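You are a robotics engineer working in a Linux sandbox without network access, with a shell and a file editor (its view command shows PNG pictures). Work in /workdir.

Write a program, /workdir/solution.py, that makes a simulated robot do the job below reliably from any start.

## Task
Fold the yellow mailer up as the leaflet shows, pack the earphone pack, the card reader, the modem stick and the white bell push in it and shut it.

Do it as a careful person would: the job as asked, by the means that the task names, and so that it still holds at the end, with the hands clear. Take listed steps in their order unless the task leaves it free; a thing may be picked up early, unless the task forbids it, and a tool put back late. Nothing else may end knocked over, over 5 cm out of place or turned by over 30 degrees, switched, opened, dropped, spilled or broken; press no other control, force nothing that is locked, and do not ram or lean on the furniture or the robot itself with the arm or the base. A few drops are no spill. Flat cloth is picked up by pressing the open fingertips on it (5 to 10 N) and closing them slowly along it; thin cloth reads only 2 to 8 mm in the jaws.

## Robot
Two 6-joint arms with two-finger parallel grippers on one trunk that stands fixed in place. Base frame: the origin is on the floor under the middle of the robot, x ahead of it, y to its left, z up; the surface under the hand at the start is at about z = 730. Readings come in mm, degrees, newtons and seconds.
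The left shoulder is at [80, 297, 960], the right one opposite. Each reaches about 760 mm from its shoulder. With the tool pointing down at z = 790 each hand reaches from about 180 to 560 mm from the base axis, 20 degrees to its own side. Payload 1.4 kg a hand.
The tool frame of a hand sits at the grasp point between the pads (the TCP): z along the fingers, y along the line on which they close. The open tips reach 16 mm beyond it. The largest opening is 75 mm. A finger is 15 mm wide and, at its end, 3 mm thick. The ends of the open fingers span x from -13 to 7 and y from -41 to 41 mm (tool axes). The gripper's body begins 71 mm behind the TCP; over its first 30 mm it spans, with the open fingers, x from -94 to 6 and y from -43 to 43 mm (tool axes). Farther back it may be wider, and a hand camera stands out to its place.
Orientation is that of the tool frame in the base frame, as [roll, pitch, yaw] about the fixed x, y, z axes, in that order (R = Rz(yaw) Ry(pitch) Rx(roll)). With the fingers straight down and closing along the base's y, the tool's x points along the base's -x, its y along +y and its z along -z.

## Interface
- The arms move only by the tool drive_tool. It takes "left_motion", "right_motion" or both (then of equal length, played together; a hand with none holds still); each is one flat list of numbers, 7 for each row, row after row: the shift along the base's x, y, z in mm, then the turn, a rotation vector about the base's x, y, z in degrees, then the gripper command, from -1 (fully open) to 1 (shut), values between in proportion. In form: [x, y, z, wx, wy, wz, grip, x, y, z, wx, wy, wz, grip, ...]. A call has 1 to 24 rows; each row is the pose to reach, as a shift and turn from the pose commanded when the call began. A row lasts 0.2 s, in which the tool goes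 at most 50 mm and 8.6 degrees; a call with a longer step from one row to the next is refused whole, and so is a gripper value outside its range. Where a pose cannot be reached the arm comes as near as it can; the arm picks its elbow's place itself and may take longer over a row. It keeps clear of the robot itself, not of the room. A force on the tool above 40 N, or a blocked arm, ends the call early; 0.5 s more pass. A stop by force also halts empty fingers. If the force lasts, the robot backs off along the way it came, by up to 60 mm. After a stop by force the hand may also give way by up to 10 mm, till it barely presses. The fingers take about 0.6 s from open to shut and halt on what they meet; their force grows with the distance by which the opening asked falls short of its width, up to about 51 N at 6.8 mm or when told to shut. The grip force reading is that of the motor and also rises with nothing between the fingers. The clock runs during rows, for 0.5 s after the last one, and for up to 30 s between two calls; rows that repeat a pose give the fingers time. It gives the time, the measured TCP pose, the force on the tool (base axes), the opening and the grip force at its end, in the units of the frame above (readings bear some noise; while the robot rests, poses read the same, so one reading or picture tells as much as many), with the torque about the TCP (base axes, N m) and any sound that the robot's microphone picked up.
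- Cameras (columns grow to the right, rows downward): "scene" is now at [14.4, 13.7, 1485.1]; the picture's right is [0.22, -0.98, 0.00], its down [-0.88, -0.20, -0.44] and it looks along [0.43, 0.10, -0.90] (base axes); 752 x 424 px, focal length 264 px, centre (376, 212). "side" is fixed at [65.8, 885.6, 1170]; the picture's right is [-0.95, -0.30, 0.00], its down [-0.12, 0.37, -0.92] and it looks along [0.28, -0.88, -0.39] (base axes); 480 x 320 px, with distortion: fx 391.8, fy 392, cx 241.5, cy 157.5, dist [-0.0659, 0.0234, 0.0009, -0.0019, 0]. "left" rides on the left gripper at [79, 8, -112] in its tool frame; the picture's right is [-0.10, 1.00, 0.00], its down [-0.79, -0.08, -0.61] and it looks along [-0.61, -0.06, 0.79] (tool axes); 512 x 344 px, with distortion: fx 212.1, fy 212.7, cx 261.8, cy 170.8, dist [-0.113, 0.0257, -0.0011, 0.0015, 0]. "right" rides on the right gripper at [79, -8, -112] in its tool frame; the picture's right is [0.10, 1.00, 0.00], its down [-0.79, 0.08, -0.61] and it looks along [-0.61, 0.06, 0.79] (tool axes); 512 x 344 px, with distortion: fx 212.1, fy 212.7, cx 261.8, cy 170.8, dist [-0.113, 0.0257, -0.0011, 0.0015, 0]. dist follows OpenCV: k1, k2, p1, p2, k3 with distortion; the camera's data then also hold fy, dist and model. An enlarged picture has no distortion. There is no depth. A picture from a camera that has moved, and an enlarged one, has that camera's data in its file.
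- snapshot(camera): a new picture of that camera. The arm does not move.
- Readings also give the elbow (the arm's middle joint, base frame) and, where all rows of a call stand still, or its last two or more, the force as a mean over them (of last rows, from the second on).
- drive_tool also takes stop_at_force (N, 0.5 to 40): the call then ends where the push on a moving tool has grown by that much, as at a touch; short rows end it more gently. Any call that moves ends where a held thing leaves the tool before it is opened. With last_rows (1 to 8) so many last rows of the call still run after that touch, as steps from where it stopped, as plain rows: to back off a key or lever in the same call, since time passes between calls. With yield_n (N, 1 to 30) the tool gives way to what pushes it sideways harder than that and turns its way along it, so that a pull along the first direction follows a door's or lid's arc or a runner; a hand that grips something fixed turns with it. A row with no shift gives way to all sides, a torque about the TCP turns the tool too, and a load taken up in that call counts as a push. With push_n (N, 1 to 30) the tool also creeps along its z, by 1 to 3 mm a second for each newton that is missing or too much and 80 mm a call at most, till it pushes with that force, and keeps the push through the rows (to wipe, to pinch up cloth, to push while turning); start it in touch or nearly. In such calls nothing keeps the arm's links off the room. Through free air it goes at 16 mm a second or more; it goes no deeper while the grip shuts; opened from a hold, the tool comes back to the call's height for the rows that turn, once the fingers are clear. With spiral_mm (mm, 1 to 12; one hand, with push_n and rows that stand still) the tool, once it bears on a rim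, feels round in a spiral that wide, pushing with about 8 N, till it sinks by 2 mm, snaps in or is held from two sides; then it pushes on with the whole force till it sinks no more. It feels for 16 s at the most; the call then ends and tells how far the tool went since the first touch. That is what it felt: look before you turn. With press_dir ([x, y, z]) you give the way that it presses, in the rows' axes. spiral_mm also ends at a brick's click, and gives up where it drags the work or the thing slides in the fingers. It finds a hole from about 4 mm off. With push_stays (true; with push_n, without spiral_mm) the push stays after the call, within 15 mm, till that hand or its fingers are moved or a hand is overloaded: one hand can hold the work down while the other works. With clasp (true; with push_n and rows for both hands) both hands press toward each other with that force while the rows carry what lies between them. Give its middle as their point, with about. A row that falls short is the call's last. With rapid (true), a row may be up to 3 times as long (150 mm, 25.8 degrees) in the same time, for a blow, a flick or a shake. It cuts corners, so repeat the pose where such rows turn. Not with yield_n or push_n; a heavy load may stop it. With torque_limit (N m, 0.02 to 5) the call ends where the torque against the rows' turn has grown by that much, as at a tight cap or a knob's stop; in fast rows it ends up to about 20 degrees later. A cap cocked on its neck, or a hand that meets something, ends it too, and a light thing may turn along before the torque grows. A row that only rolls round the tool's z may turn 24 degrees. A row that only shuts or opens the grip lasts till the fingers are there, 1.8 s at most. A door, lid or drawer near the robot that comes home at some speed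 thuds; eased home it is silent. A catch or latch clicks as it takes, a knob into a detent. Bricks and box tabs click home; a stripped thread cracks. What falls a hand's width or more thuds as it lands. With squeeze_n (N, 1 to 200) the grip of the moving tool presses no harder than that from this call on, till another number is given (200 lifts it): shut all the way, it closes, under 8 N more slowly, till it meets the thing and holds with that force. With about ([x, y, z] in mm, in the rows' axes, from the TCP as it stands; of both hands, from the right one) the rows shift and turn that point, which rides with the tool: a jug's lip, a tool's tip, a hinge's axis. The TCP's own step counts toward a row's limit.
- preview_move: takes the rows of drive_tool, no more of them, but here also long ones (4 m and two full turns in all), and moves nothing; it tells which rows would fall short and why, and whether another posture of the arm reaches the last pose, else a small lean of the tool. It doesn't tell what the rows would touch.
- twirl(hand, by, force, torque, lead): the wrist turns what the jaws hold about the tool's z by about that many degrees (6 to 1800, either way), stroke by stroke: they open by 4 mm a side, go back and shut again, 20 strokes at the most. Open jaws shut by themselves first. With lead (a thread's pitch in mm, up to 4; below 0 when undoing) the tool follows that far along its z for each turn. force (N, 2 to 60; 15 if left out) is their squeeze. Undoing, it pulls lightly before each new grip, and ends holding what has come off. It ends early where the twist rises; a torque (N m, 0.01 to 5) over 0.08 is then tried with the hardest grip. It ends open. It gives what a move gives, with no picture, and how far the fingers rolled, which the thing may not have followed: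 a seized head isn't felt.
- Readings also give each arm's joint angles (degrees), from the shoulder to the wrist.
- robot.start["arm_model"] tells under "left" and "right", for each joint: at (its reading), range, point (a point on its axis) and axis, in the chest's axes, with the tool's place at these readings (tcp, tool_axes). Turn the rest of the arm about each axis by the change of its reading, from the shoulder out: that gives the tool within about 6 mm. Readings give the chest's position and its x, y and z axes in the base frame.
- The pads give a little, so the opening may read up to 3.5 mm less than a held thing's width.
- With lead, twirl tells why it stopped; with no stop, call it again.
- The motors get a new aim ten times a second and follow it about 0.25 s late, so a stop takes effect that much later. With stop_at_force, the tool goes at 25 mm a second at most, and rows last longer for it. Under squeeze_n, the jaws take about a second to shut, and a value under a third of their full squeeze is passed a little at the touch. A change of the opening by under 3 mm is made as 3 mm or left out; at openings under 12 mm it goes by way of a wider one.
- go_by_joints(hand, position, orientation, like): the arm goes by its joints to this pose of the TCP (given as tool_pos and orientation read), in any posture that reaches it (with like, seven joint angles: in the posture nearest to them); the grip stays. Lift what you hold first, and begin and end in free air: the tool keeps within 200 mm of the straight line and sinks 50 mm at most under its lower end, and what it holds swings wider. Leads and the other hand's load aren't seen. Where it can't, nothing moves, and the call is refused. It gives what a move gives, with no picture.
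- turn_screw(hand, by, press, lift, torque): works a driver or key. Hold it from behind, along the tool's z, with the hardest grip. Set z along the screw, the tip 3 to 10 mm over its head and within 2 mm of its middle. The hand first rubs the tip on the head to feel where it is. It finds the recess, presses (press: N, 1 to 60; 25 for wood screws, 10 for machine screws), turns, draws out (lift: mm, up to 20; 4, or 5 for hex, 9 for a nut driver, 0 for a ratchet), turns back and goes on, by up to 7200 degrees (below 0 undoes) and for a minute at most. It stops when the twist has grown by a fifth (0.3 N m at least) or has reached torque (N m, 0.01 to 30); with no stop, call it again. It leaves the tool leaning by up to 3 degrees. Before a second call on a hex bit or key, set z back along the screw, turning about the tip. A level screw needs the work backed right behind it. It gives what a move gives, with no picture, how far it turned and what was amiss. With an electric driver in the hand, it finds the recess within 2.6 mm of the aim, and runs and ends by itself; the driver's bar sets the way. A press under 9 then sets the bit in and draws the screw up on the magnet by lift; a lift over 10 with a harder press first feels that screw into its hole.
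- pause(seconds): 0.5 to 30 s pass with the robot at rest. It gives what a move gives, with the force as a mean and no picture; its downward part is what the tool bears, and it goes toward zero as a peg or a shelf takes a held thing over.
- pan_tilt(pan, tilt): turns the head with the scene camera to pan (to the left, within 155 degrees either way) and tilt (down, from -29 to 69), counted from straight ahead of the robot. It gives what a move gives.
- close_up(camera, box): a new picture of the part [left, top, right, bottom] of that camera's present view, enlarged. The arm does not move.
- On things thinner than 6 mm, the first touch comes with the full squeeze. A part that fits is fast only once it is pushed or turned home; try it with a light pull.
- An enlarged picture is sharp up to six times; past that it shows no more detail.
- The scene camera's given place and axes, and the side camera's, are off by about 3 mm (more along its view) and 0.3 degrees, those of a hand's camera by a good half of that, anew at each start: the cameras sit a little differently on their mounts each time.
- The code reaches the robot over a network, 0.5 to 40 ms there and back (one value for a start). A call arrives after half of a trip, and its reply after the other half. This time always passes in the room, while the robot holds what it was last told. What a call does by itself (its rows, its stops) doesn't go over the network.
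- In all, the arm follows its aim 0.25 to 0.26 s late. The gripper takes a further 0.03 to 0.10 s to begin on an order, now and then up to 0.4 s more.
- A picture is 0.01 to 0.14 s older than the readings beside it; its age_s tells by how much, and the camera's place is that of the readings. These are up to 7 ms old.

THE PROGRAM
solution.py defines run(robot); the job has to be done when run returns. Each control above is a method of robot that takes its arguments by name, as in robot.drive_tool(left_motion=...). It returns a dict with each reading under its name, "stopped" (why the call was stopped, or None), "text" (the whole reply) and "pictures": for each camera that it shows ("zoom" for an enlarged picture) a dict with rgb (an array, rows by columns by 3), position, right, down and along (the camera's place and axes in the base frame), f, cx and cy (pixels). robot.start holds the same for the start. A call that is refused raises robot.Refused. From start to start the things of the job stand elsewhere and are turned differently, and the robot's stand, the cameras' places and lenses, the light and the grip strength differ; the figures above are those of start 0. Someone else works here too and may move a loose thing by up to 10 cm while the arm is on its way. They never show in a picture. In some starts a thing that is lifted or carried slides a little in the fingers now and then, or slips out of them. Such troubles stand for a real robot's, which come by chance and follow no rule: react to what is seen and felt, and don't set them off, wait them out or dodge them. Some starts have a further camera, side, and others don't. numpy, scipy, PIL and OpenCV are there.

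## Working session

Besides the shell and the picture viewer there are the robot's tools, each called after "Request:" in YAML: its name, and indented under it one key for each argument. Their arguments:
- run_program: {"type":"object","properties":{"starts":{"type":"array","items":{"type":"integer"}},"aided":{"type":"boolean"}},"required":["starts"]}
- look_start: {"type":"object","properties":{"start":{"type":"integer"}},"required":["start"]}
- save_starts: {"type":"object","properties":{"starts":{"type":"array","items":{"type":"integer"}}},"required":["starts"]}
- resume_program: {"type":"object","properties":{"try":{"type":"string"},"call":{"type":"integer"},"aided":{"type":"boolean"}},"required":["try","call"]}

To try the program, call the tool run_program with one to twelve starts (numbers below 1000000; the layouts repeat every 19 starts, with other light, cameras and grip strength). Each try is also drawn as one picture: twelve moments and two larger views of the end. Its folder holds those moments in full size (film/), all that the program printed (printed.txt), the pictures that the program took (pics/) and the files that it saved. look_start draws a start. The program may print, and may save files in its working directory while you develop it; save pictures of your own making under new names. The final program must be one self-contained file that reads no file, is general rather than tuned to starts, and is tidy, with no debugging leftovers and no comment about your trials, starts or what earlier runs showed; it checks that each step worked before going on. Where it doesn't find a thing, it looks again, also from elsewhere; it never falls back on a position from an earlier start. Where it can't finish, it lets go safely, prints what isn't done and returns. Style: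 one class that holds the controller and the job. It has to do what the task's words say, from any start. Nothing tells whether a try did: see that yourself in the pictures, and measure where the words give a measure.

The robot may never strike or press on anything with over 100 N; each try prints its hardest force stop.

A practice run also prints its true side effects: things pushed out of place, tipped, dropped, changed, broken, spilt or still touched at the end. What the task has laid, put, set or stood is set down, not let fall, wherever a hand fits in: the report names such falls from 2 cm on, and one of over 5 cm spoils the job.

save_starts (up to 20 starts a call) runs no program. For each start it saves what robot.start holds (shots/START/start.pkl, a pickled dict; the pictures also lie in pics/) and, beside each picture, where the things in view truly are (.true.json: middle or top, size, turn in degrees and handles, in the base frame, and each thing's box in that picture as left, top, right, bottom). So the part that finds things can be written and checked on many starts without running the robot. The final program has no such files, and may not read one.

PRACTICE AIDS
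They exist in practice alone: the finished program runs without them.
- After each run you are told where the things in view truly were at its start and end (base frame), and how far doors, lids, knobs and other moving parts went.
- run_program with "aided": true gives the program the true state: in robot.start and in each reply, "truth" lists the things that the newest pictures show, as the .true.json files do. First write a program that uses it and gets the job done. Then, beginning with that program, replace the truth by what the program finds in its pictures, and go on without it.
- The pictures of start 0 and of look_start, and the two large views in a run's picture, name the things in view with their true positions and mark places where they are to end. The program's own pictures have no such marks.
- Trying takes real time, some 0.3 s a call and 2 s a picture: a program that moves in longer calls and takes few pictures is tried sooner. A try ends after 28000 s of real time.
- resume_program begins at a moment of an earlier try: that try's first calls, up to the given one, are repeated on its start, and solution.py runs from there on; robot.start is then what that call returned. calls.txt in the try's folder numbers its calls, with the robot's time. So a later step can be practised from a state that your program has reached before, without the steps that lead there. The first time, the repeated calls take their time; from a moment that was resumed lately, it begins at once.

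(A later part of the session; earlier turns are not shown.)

```bash
cd /workdir && wc -l src/* dev/* && cat mk.sh o.sh
```

```text
  218 src/0_head.py
  113 src/1_motion.py
  137 src/2_vision.py
   91 src/3_job.py
   86 dev/base.py
   28 dev/e1.py
   13 dev/e2.py
   58 dev/h.py
    1 dev/res.py
   87 dev/vis.py
    5 dev/x1.py
    7 dev/x2.py
   16 dev/x3.py
   22 dev/x4.py
   15 dev/x5.py
   46 dev/xp.py
  943 total
#!/bin/bash
# mk.sh EXPERIMENT [RUN MARK]
cd /workdir; cat src/*.py dev/h.py dev/$1.py > solution.py
if [ -n "$2" ]; then python3 - $2 $3 <<'P'
import sys,glob,pickle,base64
d=glob.glob('/workdir/runs/'+sys.argv[1]+'*')[0];m=pickle.load(open(d+'/log.pkl','rb'))['marks'][sys.argv[2]]
open('/workdir/solution.py','a').write('RESUME=%r\n'%base64.b64encode(pickle.dumps(m)));print(d.split('/')[-1],m['n'])
P
fi
python3 -c "import solution"
#!/bin/bash
for d in $(ls -d /workdir/runs/* | tail -${1:-1}); do echo "# $(basename $d)"; cat $d/out.txt; done
```

```bash
cd /workdir && cat src/0_head.py src/1_motion.py
```

```text
"""Fold the yellow mailer, pack the four things in it and shut it.

Lengths are in mm, angles in degrees, forces in N. The mailer's own frame has its origin on the table
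under the middle of the base, x toward the lid and y to the left. Moves are written for the left hand
and mirrored for the right one.
"""
from collections import namedtuple

import cv2
import numpy as np
from scipy.spatial.transform import Rotation

LEFT, RIGHT = 'left', 'right'
HANDS = (LEFT, RIGHT)
SIDE = {LEFT: 1, RIGHT: -1}
OTHER = {LEFT: RIGHT, RIGHT: LEFT}
TABLE = 730.0
CARD = 3.0
FULL = 75.0
DOWN = np.diag([-1.0, 1.0, -1.0])

JOINT_LOW = np.array([-148, -88, 18, -88, 2, -118.0])
JOINT_HIGH = np.array([173, 118, 175, 88, 178, 118.0])
JOINT_HOME = np.array([0, 0, 90, 90, 90, 0.0])
JOINT_POINTS = np.array([[60, 0, 919.1], [80, 0, 960], [80, 0, 1224], [325, 0, 1284], [364.5, 0, 1210], [325, 0, 1174.7]])
STIFFNESS = np.array([80, 75, 80, 20, 20, 20.0])
STICTION = np.array([0.24, 0.74, 0.57, 0.48, 0.44, 0.48])
ARM_PRIOR = np.array([3] * 6 + [6, 6, 3] + [2.5] * 3 + [0.5, 0.5, 0.7])

# A fingertip's place: point, the tool's rotation, opening, the tip's shift along the jaws, push.
Aim = namedtuple('Aim', 'point rotation opening shift force')
Panel = namedtuple('Panel', 'parent hinge axis outline')
# A fold: a point on the crease, and the way that the flap points at 0 and at 90 degrees.
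Fold = namedtuple('Fold', 'point outward up')
X, Y, Z = np.eye(3)


def rot(vector):
    return cv2.Rodrigues(np.radians(np.array(vector, float)))[0]


def rx(angle):
    return rot([angle, 0, 0])


def ry(angle):
    return rot([0, angle, 0])


def rz(angle):
    return rot([0, 0, angle])


def rotvec(matrix):
    return np.degrees(Rotation.from_matrix(matrix).as_rotvec())


def sin(angle):
    return np.sin(np.radians(angle))


def cos(angle):
    return np.cos(np.radians(angle))


def between(a, b, part):
    """The aim that lies this part of the way from one aim to another."""
    turn = rot(part * rotvec(b.rotation @ a.rotation.T)) @ a.rotation
    return Aim(*[u + part * (v - u) for u, v in zip(a, b)])._replace(rotation=turn)


def chain(hand, joints):
    """The tool's place and rotation, and a point on each joint's axis and that axis."""
    side = SIDE[hand]
    homes = JOINT_POINTS + [0, 300 * side, 0]
    directions = np.array([[0, 0, -side], [0, 1, 0], [0, 1, 0], [0, 1, 0], [side, 0, 0], [0, 0, side]], float)
    turn, shift, points, axes = np.eye(3), np.zeros(3), [], []
    for home, direction, angle in zip(homes, directions, joints - JOINT_HOME):
        points.append(turn @ home + shift)
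        axes.append(turn @ direction)
        step = rot(direction * angle)
        shift = shift + turn @ (home - step @ home)
        turn = turn @ step
    return turn @ [281, 300 * side, 1043.7] + shift, turn @ DOWN, np.array(points), np.array(axes)


def inverse(hand, place, rotation, joints):
    """Joint angles near the given ones that bring the tool to this pose."""
    for _ in range(40):
        at, turn, points, axes = chain(hand, joints)
        miss = np.r_[place - at, 200 * np.radians(rotvec(rotation @ turn.T))]
        if np.abs(miss).max() < 0.05:
            break
        jacobian = np.vstack([np.cross(axes, at - points).T, 200 * axes.T])
        step = np.degrees(np.linalg.solve(jacobian.T @ jacobian + 25 * np.eye(6), jacobian.T @ miss))
        joints = joints + step * min(1, 20 / np.abs(step).max())
    return joints


def arm_errors(hand, joints):
    """How joint offsets, a shifted base, a shifted tool and a tilted base displace and turn the tool."""
    at, turn, points, axes = chain(hand, joints)
    shift = np.hstack([np.radians(np.cross(axes, at - points).T), np.eye(3), turn,
                       np.radians(np.cross(np.eye(3), at - points[0]).T)])
    return np.vstack([shift, np.hstack([axes.T, np.zeros((3, 6)), np.eye(3)])])


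def mailer_panels():
    """The flat blank as a tree of hinged panels."""
    def mirrored(outline):
        return [(x, -y) for x, y in reversed(outline)]

    def both(outline):
        return outline + mirrored(outline)

    panels = {
        'base': Panel(None, (0, 0), (1, 0), both([(-61.5, 98.2), (61.5, 98.2)])),
        'front': Panel('base', (-61.5, 0), (0, 1), both(
            [(-113.5, 2), (-115, 5.6), (-118.6, 9.2), (-124.3, 11), (-124.3, 95.3), (-61.5, 95.3)])),
        'back': Panel('base', (61.5, 0), (0, -1), both([(61.5, 95.3), (124.5, 95.3)])),
        'lid': Panel('back', (124.5, 0), (0, -1), both([(124.5, 87.7), (243.5, 87.7)])),
        'flap': Panel('lid', (243.5, 0), (0, -1), both(
            [(243.5, 82.3), (279, 82.3), (287.5, 80.5), (294.5, 76), (299, 69), (300.8, 60.5)])),
    }
    for hand, side in SIDE.items():
        for name, parent, y, outline in (
                ('front ear', 'front', 95.3,
                 [(-122.3, 95.3), (-120.3, 127), (-106.5, 152.3), (-69, 152.3), (-64.3, 148), (-64.3, 95.3)]),
                ('back ear', 'back', 95.3,
                 [(64.5, 95.3), (64.5, 148), (69, 152.3), (106.5, 152.3), (120.5, 127), (122.3, 95.3)]),
                ('wing', 'lid', 87.7, [(127, 87.7), (128.7, 96), (132.8, 105), (140, 114), (152, 125), (165, 133.5),
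                                       (178, 140.7), (218.8, 140.7), (237.4, 87.7)]),
                ('outer', 'base', 98.2,
                 [(-61.5, 98.2), (-63.2, 104), (-63.2, 161.5), (63.2, 161.5), (63.2, 104), (61.5, 98.2)]),
                ('top', hand + ' outer', 161.5, [(-58.8, 161.5), (-58.6, 168.3), (58.6, 168.3), (58.8, 161.5)]),
                ('inner', hand + ' top', 168.3, [(-58.6, 168.3), (-55.7, 229), (55.7, 229), (58.6, 168.3)])):
            panels[f'{hand} {name}'] = Panel(parent, (0, y * side), (side, 0), outline if side > 0 else mirrored(outline))
    return {name: panel._replace(outline=np.array(panel.outline, float)) for name, panel in panels.items()}


PANELS = mailer_panels()


def panel_frames(pose, angles):
    """For each panel the rotation and shift that take the flat blank's points to the base frame."""
    frames = {'base': (rz(pose[2]), np.array([pose[0], pose[1], TABLE + CARD / 2]))}
    for name, panel in PANELS.items():
        if panel.parent:
            turn, shift = frames[panel.parent]
            fold, hinge = rot(np.r_[panel.axis, 0] * angles.get(name, 0)), np.r_[panel.hinge, 0]
            frames[name] = turn @ fold, shift + turn @ (hinge - fold @ hinge)
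    return frames


def on_flap(fold, angle, radius, gap=0.0):
    """A point on a turned flap's outer face or a gap off it, and the ways along the flap and into the fold."""
    along = cos(angle) * fold.outward + sin(angle) * fold.up
    inward = cos(angle) * fold.up - sin(angle) * fold.outward
    return fold.point + radius * along - (CARD / 2 + gap) * inward, along, inward


def inside(outline, points):
    a, b, x, y = outline, np.roll(outline, -1, 0), points[..., :1], points[..., 1:2]
    with np.errstate(all='ignore'):
        crossing = a[:, 0] + (y - a[:, 1]) * (b[:, 0] - a[:, 0]) / (b[:, 1] - a[:, 1])
        return (((a[:, 1] > y) != (b[:, 1] > y)) & (x < crossing)).sum(-1) % 2 == 1


def rim(outline, step):
    """Points along an outline, each with its outward direction."""
    after = np.roll(outline, -1, 0)
    sense = np.sign(np.sum(outline[:, 0] * after[:, 1] - outline[:, 1] * after[:, 0]))
    rows = []
    for a, b in zip(outline, after):
        length = np.linalg.norm(b - a)
        count, (x, y) = int(round(length / step)), sense * (b - a) / length
        rows += [np.r_[a + (b - a) * (i + 0.5) / count, y, -x] for i in range(count)]
    return np.array(rows)


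def blank_rim(step):
    """The same for the outer edge of the whole flat blank, without the tabs."""
    rows = np.vstack([rim(panel.outline, step) for panel in PANELS.values()])
    for reach in (1.5, 5.5):
        rows = rows[~np.any([inside(p.outline, rows[:, :2] + reach * rows[:, 2:]) for p in PANELS.values()], 0)]
    return rows[~((np.abs(rows[:, 1]) > 228) & (np.abs(np.abs(rows[:, 0]) - 32) < 14))]


def project(picture, points):
    offset = points - picture['position']
    depth = offset @ picture['along']
    depth = np.where(depth > 5, depth, np.nan)
    x, y = offset @ picture['right'] / depth, offset @ picture['down'] / depth
    if picture.get('dist') is not None:
        k1, k2, p1, p2, k3 = picture['dist']
        r = x * x + y * y
        gain = 1 + k1 * r + k2 * r * r + k3 * r ** 3
        x, y = x * gain + 2 * p1 * x * y + p2 * (r + 2 * x * x), y * gain + p1 * (r + 2 * y * y) + 2 * p2 * x * y
    return np.stack([picture['cx'] + picture['f'] * x, picture['cy'] + picture.get('fy', picture['f']) * y], -1) - 0.5


def displaced(picture, change, about):
    """The picture with its camera shifted by change[:3] and turned by change[3:] about a point."""
    turn = rot(change[3:])
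    axes = {key: turn @ picture[key] for key in ('right', 'down', 'along')}
    return {**picture, **axes, 'position': about + change[:3] + turn @ (picture['position'] - about)}


def sample(image, pixels):
    pixels = np.nan_to_num(pixels, nan=-9).astype(np.float32)
    return cv2.remap(image, pixels[..., 0], pixels[..., 1], cv2.INTER_LINEAR,
                     borderMode=cv2.BORDER_CONSTANT, borderValue=(np.nan,) * 4)


class Unfinished(Exception):
    """A step that did not work even when tried again."""


class MailerJob:
    def __init__(self, robot):
        self.robot = robot
        self.now = robot.start
        self.pose = np.zeros(3)
        self.angles = {}
        self.scene = None
        self.scene_error = np.zeros(6)
        self.arm = {hand: np.zeros(len(ARM_PRIOR)) for hand in HANDS}
        self.aims, self.ordered, self.joints, self.slack = {}, {}, {}, {}
        for hand in HANDS:
            self.take_reading(hand)

    # ------------------------------------------------------------------ moving the arms

    def call(self, control, **arguments):
        reply = getattr(self.robot, control)(**arguments)
        if 'left_tool_pos' in reply:
            self.now = reply
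        return reply

    def read_joints(self, hand):
        return np.delete(self.now[hand + '_joint angles'], 2)

    def read_tool(self, hand):
        turn = Rotation.from_euler('xyz', self.now[hand + '_orientation'], degrees=True).as_matrix()
        return np.array(self.now[hand + '_tool_pos'], float), turn

    def true_tool(self, hand):
        place, turn = self.read_tool(hand)
        error = arm_errors(hand, self.read_joints(hand)) @ self.arm[hand]
        return place + error[:3], rot(error[3:]) @ turn

    def take_reading(self, hand):
        """Go on from where the hand is, as the robot does after a stop."""
        place, turn = self.true_tool(hand)
        opening = self.aims[hand].opening if hand in self.aims else FULL
        self.aims[hand] = Aim(place + turn @ [-1, 0, 16], turn, opening, 0, np.zeros(3))
        self.ordered[hand] = self.read_tool(hand)
        self.joints[hand] = self.read_joints(hand)
        self.slack[hand] = np.zeros(6)

    def aim(self, hand, point, angles, opening=0, finger=0, force=(0, 0, 0), pose=None):
        """A fingertip's place in the mailer's frame, or in the frame of another pose on the table.

        angles: the yaw, the tilt of the jaws' line and the tilt about that line. At yaw 0 the jaws close
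        along y and finger 1 is the outer one; at yaw -90 they close along x and finger 1 is the far one.
        """
        pose = self.pose if pose is None else pose
        mirror = np.diag([1, SIDE[hand], 1])
        frame = rz(pose[2]) @ mirror
        turn = frame @ rz(angles[0]) @ rx(-angles[1]) @ ry(-angles[2]) @ DOWN @ mirror
        return Aim(frame @ point + [pose[0], pose[1], TABLE], turn, opening, SIDE[hand] * finger * opening / 2, frame @ force)

    def tip(self, hand, finger=0):
        """Where that fingertip is now, in the same terms."""
        place, turn = self.true_tool(hand)
        point = place + turn @ [-1, SIDE[hand] * finger * self.now[hand + '_opening'] / 2, 16]
        return rz(-self.pose[2]) @ (point - [self.pose[0], self.pose[1], TABLE]) * [1, SIDE[hand], 1]

    def order(self, hand, aim):
        """The pose to command so that the soft, sticking arm really comes to the aim and pushes as asked."""
        tip = np.array([-1, aim.shift, 16])
        error = arm_errors(hand, self.joints[hand]) @ self.arm[hand]
        joints = inverse(hand, aim.point - aim.rotation @ tip - error[:3], rot(-error[3:]) @ aim.rotation, self.joints[hand])
        at, turn, points, axes = chain(hand, joints)
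        joints = joints + np.degrees(np.cross(axes, at + turn @ tip - points) @ aim.force / 1000 / STIFFNESS)
        self.slack[hand] = np.clip(self.slack[hand] + (joints - self.joints[hand]) / 0.2, -1, 1)
        self.joints[hand] = joints = np.clip(joints, JOINT_LOW + 2, JOINT_HIGH - 2)
        return chain(hand, joints + self.slack[hand] * STICTION)[:2]

    def move(self, paths, speed=1.0, wait=0, **options):
        """Take each hand through its aims, the hands in step with each other. False if the robot stopped."""
        paths = {hand: [path] if isinstance(path, Aim) else path for hand, path in paths.items()}
        rows = {hand: [] for hand in paths}
        for index in range(max(len(path) for path in paths.values())):
            legs = {hand: (self.aims[hand], path[min(index, len(path) - 1)]) for hand, path in paths.items()}
            count = int(np.ceil(max(max(np.linalg.norm(b.point - a.point) / 30, np.linalg.norm(b.force - a.force) / 8,
                                        np.linalg.norm(rotvec(b.rotation @ a.rotation.T)) / 6, 0.01)
                                    for a, b in legs.values()) / speed))
            for hand, (a, b) in legs.items():
                for part in np.linspace(0, 1, count + 1)[1:]:
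                    aim = between(a, b, part)
                    rows[hand].append((*self.order(hand, aim), aim.opening))
                self.aims[hand] = b
        return self.drive({hand: path + path[-1:] * wait for hand, path in rows.items()}, **options)

    def drive(self, rows, **options):
        for first in range(0, len(next(iter(rows.values()))), 24):
            motions = {}
            for hand, path in rows.items():
                (place, turn), part = self.ordered[hand], path[first:first + 24]
                motions[hand + '_motion'] = [float(value) for at, to, opening in part
                                             for value in (*(at - place), *rotvec(to @ turn.T), 1 - 2 * opening / FULL)]
                self.ordered[hand] = part[-1][:2]
            reply = self.call('drive_tool', **motions, rapid=True, **options)
            if reply['stopped'] or any('out of reach' in key for key in reply):
                for hand in rows:
                    self.take_reading(hand)
                return False
        return True

    def parked(self, hand):
        return self.aim(hand, (300, 400, 170), (0, 0, 10), FULL, pose=np.zeros(3))

    def rest_exactly(self, hand):
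        """Park by an absolute move, which also settles what the robot takes as its commanded pose."""
        aim = self.parked(hand)
        place, turn = self.order(hand, aim)
        self.call('go_by_joints', hand=hand, position=place.tolist(),
                  orientation=Rotation.from_matrix(turn).as_euler('xyz', degrees=True).tolist())
        self.aims[hand], self.ordered[hand] = aim, (place, turn)
```

```bash
cd /workdir && cat src/2_vision.py src/3_job.py dev/h.py
```

```text
    # ------------------------------------------------------------------ seeing

    @staticmethod
    def with_colours(picture):
        picture = {key: np.array(value) if isinstance(value, list) else value for key, value in picture.items()}
        smooth = cv2.GaussianBlur(picture['rgb'].astype(np.float32), (0, 0), 0.7)
        yellow = (smooth[..., 0] + smooth[..., 1]) / 2 - smooth[..., 2]
        return {**picture, 'smooth': smooth, 'yellow': yellow, 'chroma': yellow / (smooth.mean(2) + 12), 'value': smooth.max(2)}

    def snapshot(self, camera):
        return self.with_colours(self.call('snapshot', camera=camera)['pictures'][camera])

    def enlarged(self, points):
        """A close picture from the head of the part of the table that holds these points."""
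        pixels = project(self.scene, points)
        size = np.array(self.scene['rgb'].shape[1::-1])
        half = size * min(0.5, np.max(np.ptp(pixels, axis=0) / 2 / size))
        middle = np.clip((pixels.min(0) + pixels.max(0)) / 2, half, size - half)
        box = np.r_[middle - half, middle + half].round().astype(int).tolist()
        picture = self.with_colours(self.call('close_up', camera='scene', box=box)['pictures']['zoom'])
        return displaced(picture, self.scene_error, picture['position'])

    @staticmethod
    def from_above(picture, layer, xs, ys, height):
        grid = np.stack([*np.meshgrid(xs, ys, indexing='ij'), np.full((len(xs), len(ys)), TABLE + height)], -1)
        return sample(picture[layer], project(picture, grid))

    def find_blank(self, picture):
        """The flat blank's rough pose, by matching its shape with what is yellow."""
        cell, half = 5.0, 66
        xs, ys = np.arange(-250, 1000, cell), np.arange(-700, 700, cell)
        chroma, value = (np.nan_to_num(self.from_above(picture, layer, xs, ys, CARD)) for layer in ('chroma', 'value'))
        seen = np.where((chroma > 0.42) & (value > 90), 1, np.where(value > 70, -1, -0.2)).astype(np.float32)
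        found = []
        for yaw in range(-90, 91, 3):
            shape = np.zeros((2 * half + 1,) * 2, np.uint8)
            for panel in PANELS.values():
                corners = panel.outline @ rz(yaw)[:2, :2].T / cell + half
                cv2.fillPoly(shape, [(corners[:, ::-1] * 16).astype(np.int32)], 1, shift=4)
            template = 2 * shape.astype(np.float32) - cv2.dilate(shape, np.ones((9, 9), np.uint8))
            _, score, _, (column, row) = cv2.minMaxLoc(cv2.matchTemplate(seen, template, cv2.TM_CCORR))
            found.append((score / shape.sum(), xs[row + half], ys[column + half], yaw))
        score, *pose = max(found)
        return np.array(pose) if score > 0.5 else None

    @staticmethod
    def yellow_edges(picture, pixels, normals, reach):
        """How far along each normal the yellow ends, and whether it does."""
        steps = np.arange(-reach - 3, reach + 3.01, 0.5)
        lines = pixels[:, None] + steps[None, :, None] * normals[:, None]
        yellow, chroma, value = (sample(picture[layer], lines) for layer in ('yellow', 'chroma', 'value'))
        slope, steps = np.nan_to_num(yellow[:, 5:-7] - yellow[:, 7:-5]), steps[6:-6]
        border = (chroma[:, :-12] > 0.42) & (chroma[:, 12:] < 0.25) & (value[:, 12:] > 0.35 * value[:, :-12])
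        score = np.where(border, slope, 0) * np.exp(-0.5 * (steps / (reach + 1)) ** 2)
        best, rows = score.argmax(1), np.arange(len(pixels))
        found = (score[rows, best] > 8) & (best > 0) & (best < len(steps) - 1)
        best = np.clip(best, 1, len(steps) - 2)
        before, peak, after = (slope[rows, best + k] for k in (-1, 0, 1))
        fine = np.clip((before - after) / 2 / np.minimum(before - 2 * peak + after, -1e-6), -1, 1)
        return steps[best] + fine / 2, found

    def fit_flat(self, picture, model, spread, reaches):
        """Fit the flat blank's edge. model(x) gives the camera and the pose; returns x, its information, the points met."""
        edge = blank_rim(5)
        points, outward = np.c_[edge[:, :2], np.full(len(edge), CARD)], np.c_[edge[:, 2:], np.zeros(len(edge))]

        def pixels(x, shift=0):
            camera, pose = model(x)
            return project(camera, (points + shift) @ rz(pose[2]).T + [pose[0], pose[1], TABLE])

        x, prior = np.zeros(len(spread)), np.diag(np.array(spread, float) ** -2)
        for reach in reaches:
            at = pixels(x)
            normals = (pixels(x, np.cross([0, 0, 1], outward)) - at)[:, ::-1] * [1, -1]
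            normals *= (np.sign(np.sum((pixels(x, outward) - at) * normals, 1)) / np.linalg.norm(normals, axis=1))[:, None]
            gaps, found = self.yellow_edges(picture, at, normals, reach)
            jacobian = np.stack([np.sum((pixels(x + 0.05 * e) - at) * normals, 1) / 0.05 for e in np.eye(len(x))], 1)[found]
            gaps, step = gaps[found], np.zeros(len(x))
            for _ in range(6):
                weights = 1 / (1 + ((gaps - jacobian @ step) / (0.2 * reach + 0.2)) ** 2) / (0.25 * reach + 0.5) ** 2
                information = jacobian.T @ (jacobian * weights[:, None]) + prior
                step = np.linalg.solve(information, jacobian.T @ (weights * gaps) - prior @ x)
            x = x + step
        return x, information, int(np.sum(np.abs(gaps - jacobian @ step) < 1))

    def survey(self):
        """Find the flat blank and make it the mark that the head camera is trued by."""
        for pan, tilt in ((0, 62), (15, 55), (-15, 55)):
            self.call('pan_tilt', pan=pan, tilt=tilt)
            self.scene, self.scene_error = self.snapshot('scene'), np.zeros(6)
            rough = self.find_blank(self.scene)
            if rough is None:
                continue
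            edge = blank_rim(20)
            picture = self.enlarged(np.c_[edge[:, :2] + 30 * edge[:, 2:], np.zeros(len(edge))] @ rz(rough[2]).T
                                    + [rough[0], rough[1], TABLE])
            x, _, met = self.fit_flat(picture, lambda x: (displaced(picture, x[3:], picture['position']), rough + x[:3]),
                                      [30, 30, 10, 3, 3, 4, 0.4, 0.4, 0.4], (16, 10, 6, 4, 2, 2))
            if met > 120:
                self.pose, self.scene_error = rough + x[:3], x[3:]
                return
        raise Unfinished('the mailer was not found')

    def calibrate(self):
        """Learn from the hand cameras' views of the flat blank where the hands really are."""
        views = [((330, 50, 60), (-90, 0, 35)), ((400, 90, 60), (0, 10, 30)), ((440, 70, 90), (-70, 10, 20)),
                 ((350, 60, 70), (-30, -10, 0)), ((300, 230, 70), (-50, 0, 10)), ((380, 200, 70), (-15, 45, 30)),
                 ((470, 220, 80), (-100, -10, 25)), ((290, 210, 90), (-5, 12, 0))]
        seen = {hand: [] for hand in HANDS}
        middle = np.array([0, self.pose[1] / 2, 0])
        for index in range(len(views)):
            self.move({hand: self.aim(hand, *views[(index + 4 * (hand == RIGHT)) % len(views)], FULL, pose=middle)
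                       for hand in HANDS}, speed=2, wait=1)
            for hand in HANDS:
                picture, joints, place = self.snapshot(hand), self.read_joints(hand), self.read_tool(hand)[0]
                errors = arm_errors(hand, joints)
                guess = errors @ self.arm[hand]
                x, information, met = self.fit_flat(picture, lambda x: (displaced(picture, guess + x, place), self.pose),
                                                    [15] * 3 + [5] * 3, (30, 20, 12, 8, 5, 3, 2, 2))
                self.note('view', hand, index, guess + x, x, met)
                if met > 50:
                    noise = 0.3 * np.linalg.inv(information) + np.diag([1.0] * 3 + [0.25] * 3) ** 2
                    seen[hand].append((errors, guess + x, np.linalg.inv(noise)))
                    self.arm[hand] = self.fit_arm(seen[hand])
        for hand in HANDS:
            if len(seen[hand]) < 4:
                raise Unfinished(f'the {hand} hand camera does not show the mailer')

    @staticmethod
    def fit_arm(views):
        weights = np.ones(len(views))
        for _ in range(5):
            normal = sum(k * a.T @ w @ a for k, (a, y, w) in zip(weights, views)) + np.diag(ARM_PRIOR ** -2.0)
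            fit = np.linalg.solve(normal, sum(k * a.T @ w @ y for k, (a, y, w) in zip(weights, views)))
            weights = [1 / (1 + (y - a @ fit) @ w @ (y - a @ fit) / 30) for a, y, w in views]
        return fit

    # ------------------------------------------------------------------ holding and sliding

    def raised(self, aim, height):
        return aim._replace(point=aim.point + [0, 0, height], force=np.zeros(3))

    def backed_off(self, aim, distance):
        return aim._replace(point=aim.point - distance * aim.rotation[:, 2], force=np.zeros(3))

    def press(self, aims, push):
        """Come down gently on the card and press it onto the table."""
        self.move({hand: [self.backed_off(aim, 110), self.backed_off(aim, 30), self.raised(aim, 12)]
                   for hand, aim in aims.items()}, speed=2)
        self.move({hand: self.raised(aim, -4) for hand, aim in aims.items()}, speed=0.2)
        return self.move({hand: aim._replace(force=np.array([0, 0, -push])) for hand, aim in aims.items()}, speed=0.6)

    def hold(self, hand, x, y, angles, opening, push=18):
        return self.press({hand: self.aim(hand, (x, y, CARD), angles, opening)}, push)

    def let_go(self, *hands):
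        aims = {hand: self.aims[hand] for hand in hands}
        self.move({hand: [aim._replace(force=aim.force * part) for part in (0.5, 0.2)]
                   + [self.raised(aim, 6), self.backed_off(aim, 30), self.backed_off(aim, 110)] for hand, aim in aims.items()})

    def park(self, *hands):
        self.move({hand: self.parked(hand) for hand in hands}, speed=2)

    def slide(self, pose, x, y):
        """Drag the mailer over the table to a pose, under a fingertip of each hand."""
        def aims(at):
            return {hand: self.aim(hand, (x, y, CARD), (-60, 0, 25), pose=at) for hand in HANDS}

        start, push = self.pose, 5
        self.press(aims(start), push)
        stages = [aims(start + part * (pose - start)) for part in np.linspace(0, 1, 5)]
        paths = {hand: [] for hand in HANDS}
        for before, after in zip(stages, stages[1:]):
            for hand in HANDS:
                way = after[hand].point - before[hand].point
                force = push * (0.9 * way / max(np.linalg.norm(way), 1) - [0, 0, 1])
                paths[hand] += [before[hand]._replace(force=force), after[hand]._replace(force=force)]
        self.move(paths, speed=0.5)
        self.let_go(*HANDS)
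        self.pose = np.array(pose, float)

    # ------------------------------------------------------------------ folding

    def pry(self, hand, fold, radius, yaw, finger, push=8, top=40, follow=0.5):
        """Lift a flap off the table by the grip of a pad on its edge, until its crease keeps it a little raised."""
        def aim(angle, out=0, push=0, lift=0):
            point, along, inward = on_flap(fold, angle, radius + out)
            return self.aim(hand, point, (yaw, finger * (5 - follow * angle), 0), 65, finger, lift * inward - push * along)

        self.move({hand: [self.raised(aim(0, 14), 100), self.raised(aim(0, 14), 12)]}, speed=2)
        self.move({hand: [aim(0, 14), aim(0, 14, 0, -3), aim(0, 0, 3, -3), aim(0, 0, push, -3)]}, speed=0.3, wait=1)
        self.st(hand, 'pushed', finger)
        self.move({hand: [aim(angle, 0, push, 1.5) for angle in np.linspace(1, top, 5)]}, speed=0.7)
        self.st(hand, 'up', finger)
        reached = np.linalg.norm(self.tip(hand, finger) - fold.point) > radius - 20
        self.move({hand: [aim(top - 10, 0, 0.7 * push), aim(top - 20, 0, 0.3 * push), aim(top - 24, 18)]}, speed=0.7)
        self.st(hand, 'off', finger)
        return reached

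    def arc(self, hand, fold, keys, opening=0, finger=0, push=0.0):
        """Aims that take a fingertip round a crease. keys: (fold angle, radius, hand angles)."""
        path = []
        for (low, near, first), (high, far, last) in zip(keys, keys[1:]):
            for part in np.linspace(0, 1, int(np.ceil(abs(high - low) / 15)) + 1)[bool(path):]:
                angle = low + part * (high - low)
                point, _, inward = on_flap(fold, angle, near + part * (far - near))
                force = push * (angle - keys[0][0]) / (keys[-1][0] - keys[0][0]) * inward
                path.append(between(*[self.aim(hand, point, turn, opening, finger, force) for turn in (first, last)], part))
        return path

    def crease(self, hand, path, back, tag=''):
        """Fold a flap right over, keep it there until the crease has set, and let it come back gently."""
        self.move({hand: [self.backed_off(path[0], 110), self.backed_off(path[0], 40)]}, speed=2)
        self.move({hand: path}, speed=0.8)
        self.st(hand, 'over ' + tag)
        self.call('pause', seconds=6)
        self.st(hand, 'held')
        self.sidecam()
        self.move({hand: [aim._replace(force=np.zeros(3)) for aim in path[:-back - 2:-1]]}, speed=0.8)
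        self.move({hand: self.backed_off(self.aims[hand], 100)}, speed=1.5)
        self.st(hand, 'left')

    def wall_fold(self, end, y):
        return Fold(np.array([61.5 * end, y, CARD / 2]), end * X, Z)

    def ear_fold(self, end, wall, height):
        point, _, inward = on_flap(self.wall_fold(end, 95.3), wall, height, -CARD / 2)
        return Fold(point, Y, inward)

# ======================= dev harness =======================
import pickle,builtins,time,traceback,base64
np.set_printoptions(precision=1,suppress=True,linewidth=200)
RESUME=None
class Dev(MailerJob):
    KEEP=('pose','angles','scene_error','arm','aims','ordered','joints','slack')
    MORE=('off',)
    def __init__(s,robot):
        s.out=open('out.txt','w');s.n=0;s.log=[];s.marks={};s.T=robot.start.get('truth');s.t0=time.time()
        super().__init__(robot)
        if RESUME:
            d=pickle.loads(base64.b64decode(RESUME));s.n=d.pop('n');d['aims']={h:Aim(*a) for h,a in d['aims'].items()};s.__dict__.update(d)
            s.scene=s.with_colours({**d['scene'],'rgb':np.zeros((424,752,3),np.uint8)})
    def p(s,*a): builtins.print(s.n,*a,file=s.out,flush=True)
    def note(s,*a): s.log.append(dict(n=s.n,kind='note',a=a))
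    def state(s):
        d={k:pickle.loads(pickle.dumps(getattr(s,k))) for k in s.KEEP+getattr(s,'MORE',()) if k!='aims' and hasattr(s,k)}
        d['aims']={h:tuple(a) for h,a in s.aims.items()};d['n']=s.n
        d['scene']=s.scene and {k:v for k,v in s.scene.items() if np.ndim(v)<2};return d
    def mark(s,name): s.marks[name]=s.state();s.p('==',name,'t=%.0f'%s.now['clock'],s.tru())
    def call(s,control,**a):
        r=super().call(control,**a);s.n+=1
        if r.get('truth'):s.T=r['truth']
        s.log.append(dict(n=s.n,kind=control,camera=a.get('camera'),now={k:v for k,v in s.now.items() if k not in('pictures','text','truth','arm_model')},truth=r.get('truth'),pose=s.pose.copy(),angles=dict(s.angles),scene_error=s.scene_error.copy(),arm=dict(s.arm)))
        bad=[r[k] for k in r if 'out of reach' in k]
        if r.get('stopped') or bad:s.p('STOP',r['stopped'],str(bad)[:200])
        if r.get('sound'):s.p('SOUND',r['sound'])
        return r
    def truth(s):
        A={};M=None
        for t in s.T or []:
            if t['name']=='yellow mailer':M=t
            elif 'now' in t:A[t['name'][14:].replace('wall top','top').replace(' wall','')]=t['now']
        return M,A
    def tru(s):
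        M,A=s.truth()
        o=f"M{[int(c) for c in M['centre']]},{M['yaw']+90:.0f},t{M.get('tilt',0):.0f} " if M else ''
        return o+' '.join(''.join(w[0] for w in k.split()[:-1])+k.split()[-1][:2]+'=%.0f'%v for k,v in A.items() if abs(v)>.7)
    def st(s,h,tag='',f=0):
        s.p(tag,h[0],s.tip(h,f),'F',(rz(-s.pose[2])@s.now[h+'_contact_force']*[1,SIDE[h],1]).round().astype(int),'o%.0f'%s.now[h+'_opening'],s.tru())
    def cheat(s):
        s.over();M,A=s.truth()
        if not hasattr(s,'off'):s.off=s.pose-[*M['centre'][:2],M['yaw']+90]
        if M:s.pose=np.array([*M['centre'][:2],M['yaw']+90])+s.off
        s.angles.update(A);s.p('look',s.tru())
    def W(s,pt): return rz(s.pose[2])@np.array(pt,float)+[*s.pose[:2],TABLE]
    def over(s,pt=(30,0,50),w=260): return s.enlarged(s.W(pt)+np.array([[0,w,0],[0,-w,0]]))
    def sidecam(s,pt=(0,0,60),w=200):
        if not hasattr(s,'sc'):s.sc=s.snapshot('side')
        c=project(s.sc,s.W(pt));a=w*s.sc['f']/((s.W(pt)-s.sc['position'])@s.sc['along']);h=np.array([a,a*2/3]);c=np.clip(c,h,[480,320]-h)
        s.call('close_up',camera='side',box=np.r_[c-h,c+h].round().astype(int).tolist())
    def save(s): pickle.dump(dict(log=s.log,marks=s.marks),open('log.pkl','wb'))
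def run(robot):
    s=Dev(robot)
    try: experiment(s)
    except Exception: s.p(traceback.format_exc()[-900:])
    s.p('end t=%.0f real=%.0f'%(s.now['clock'],time.time()-s.t0));s.save()
```

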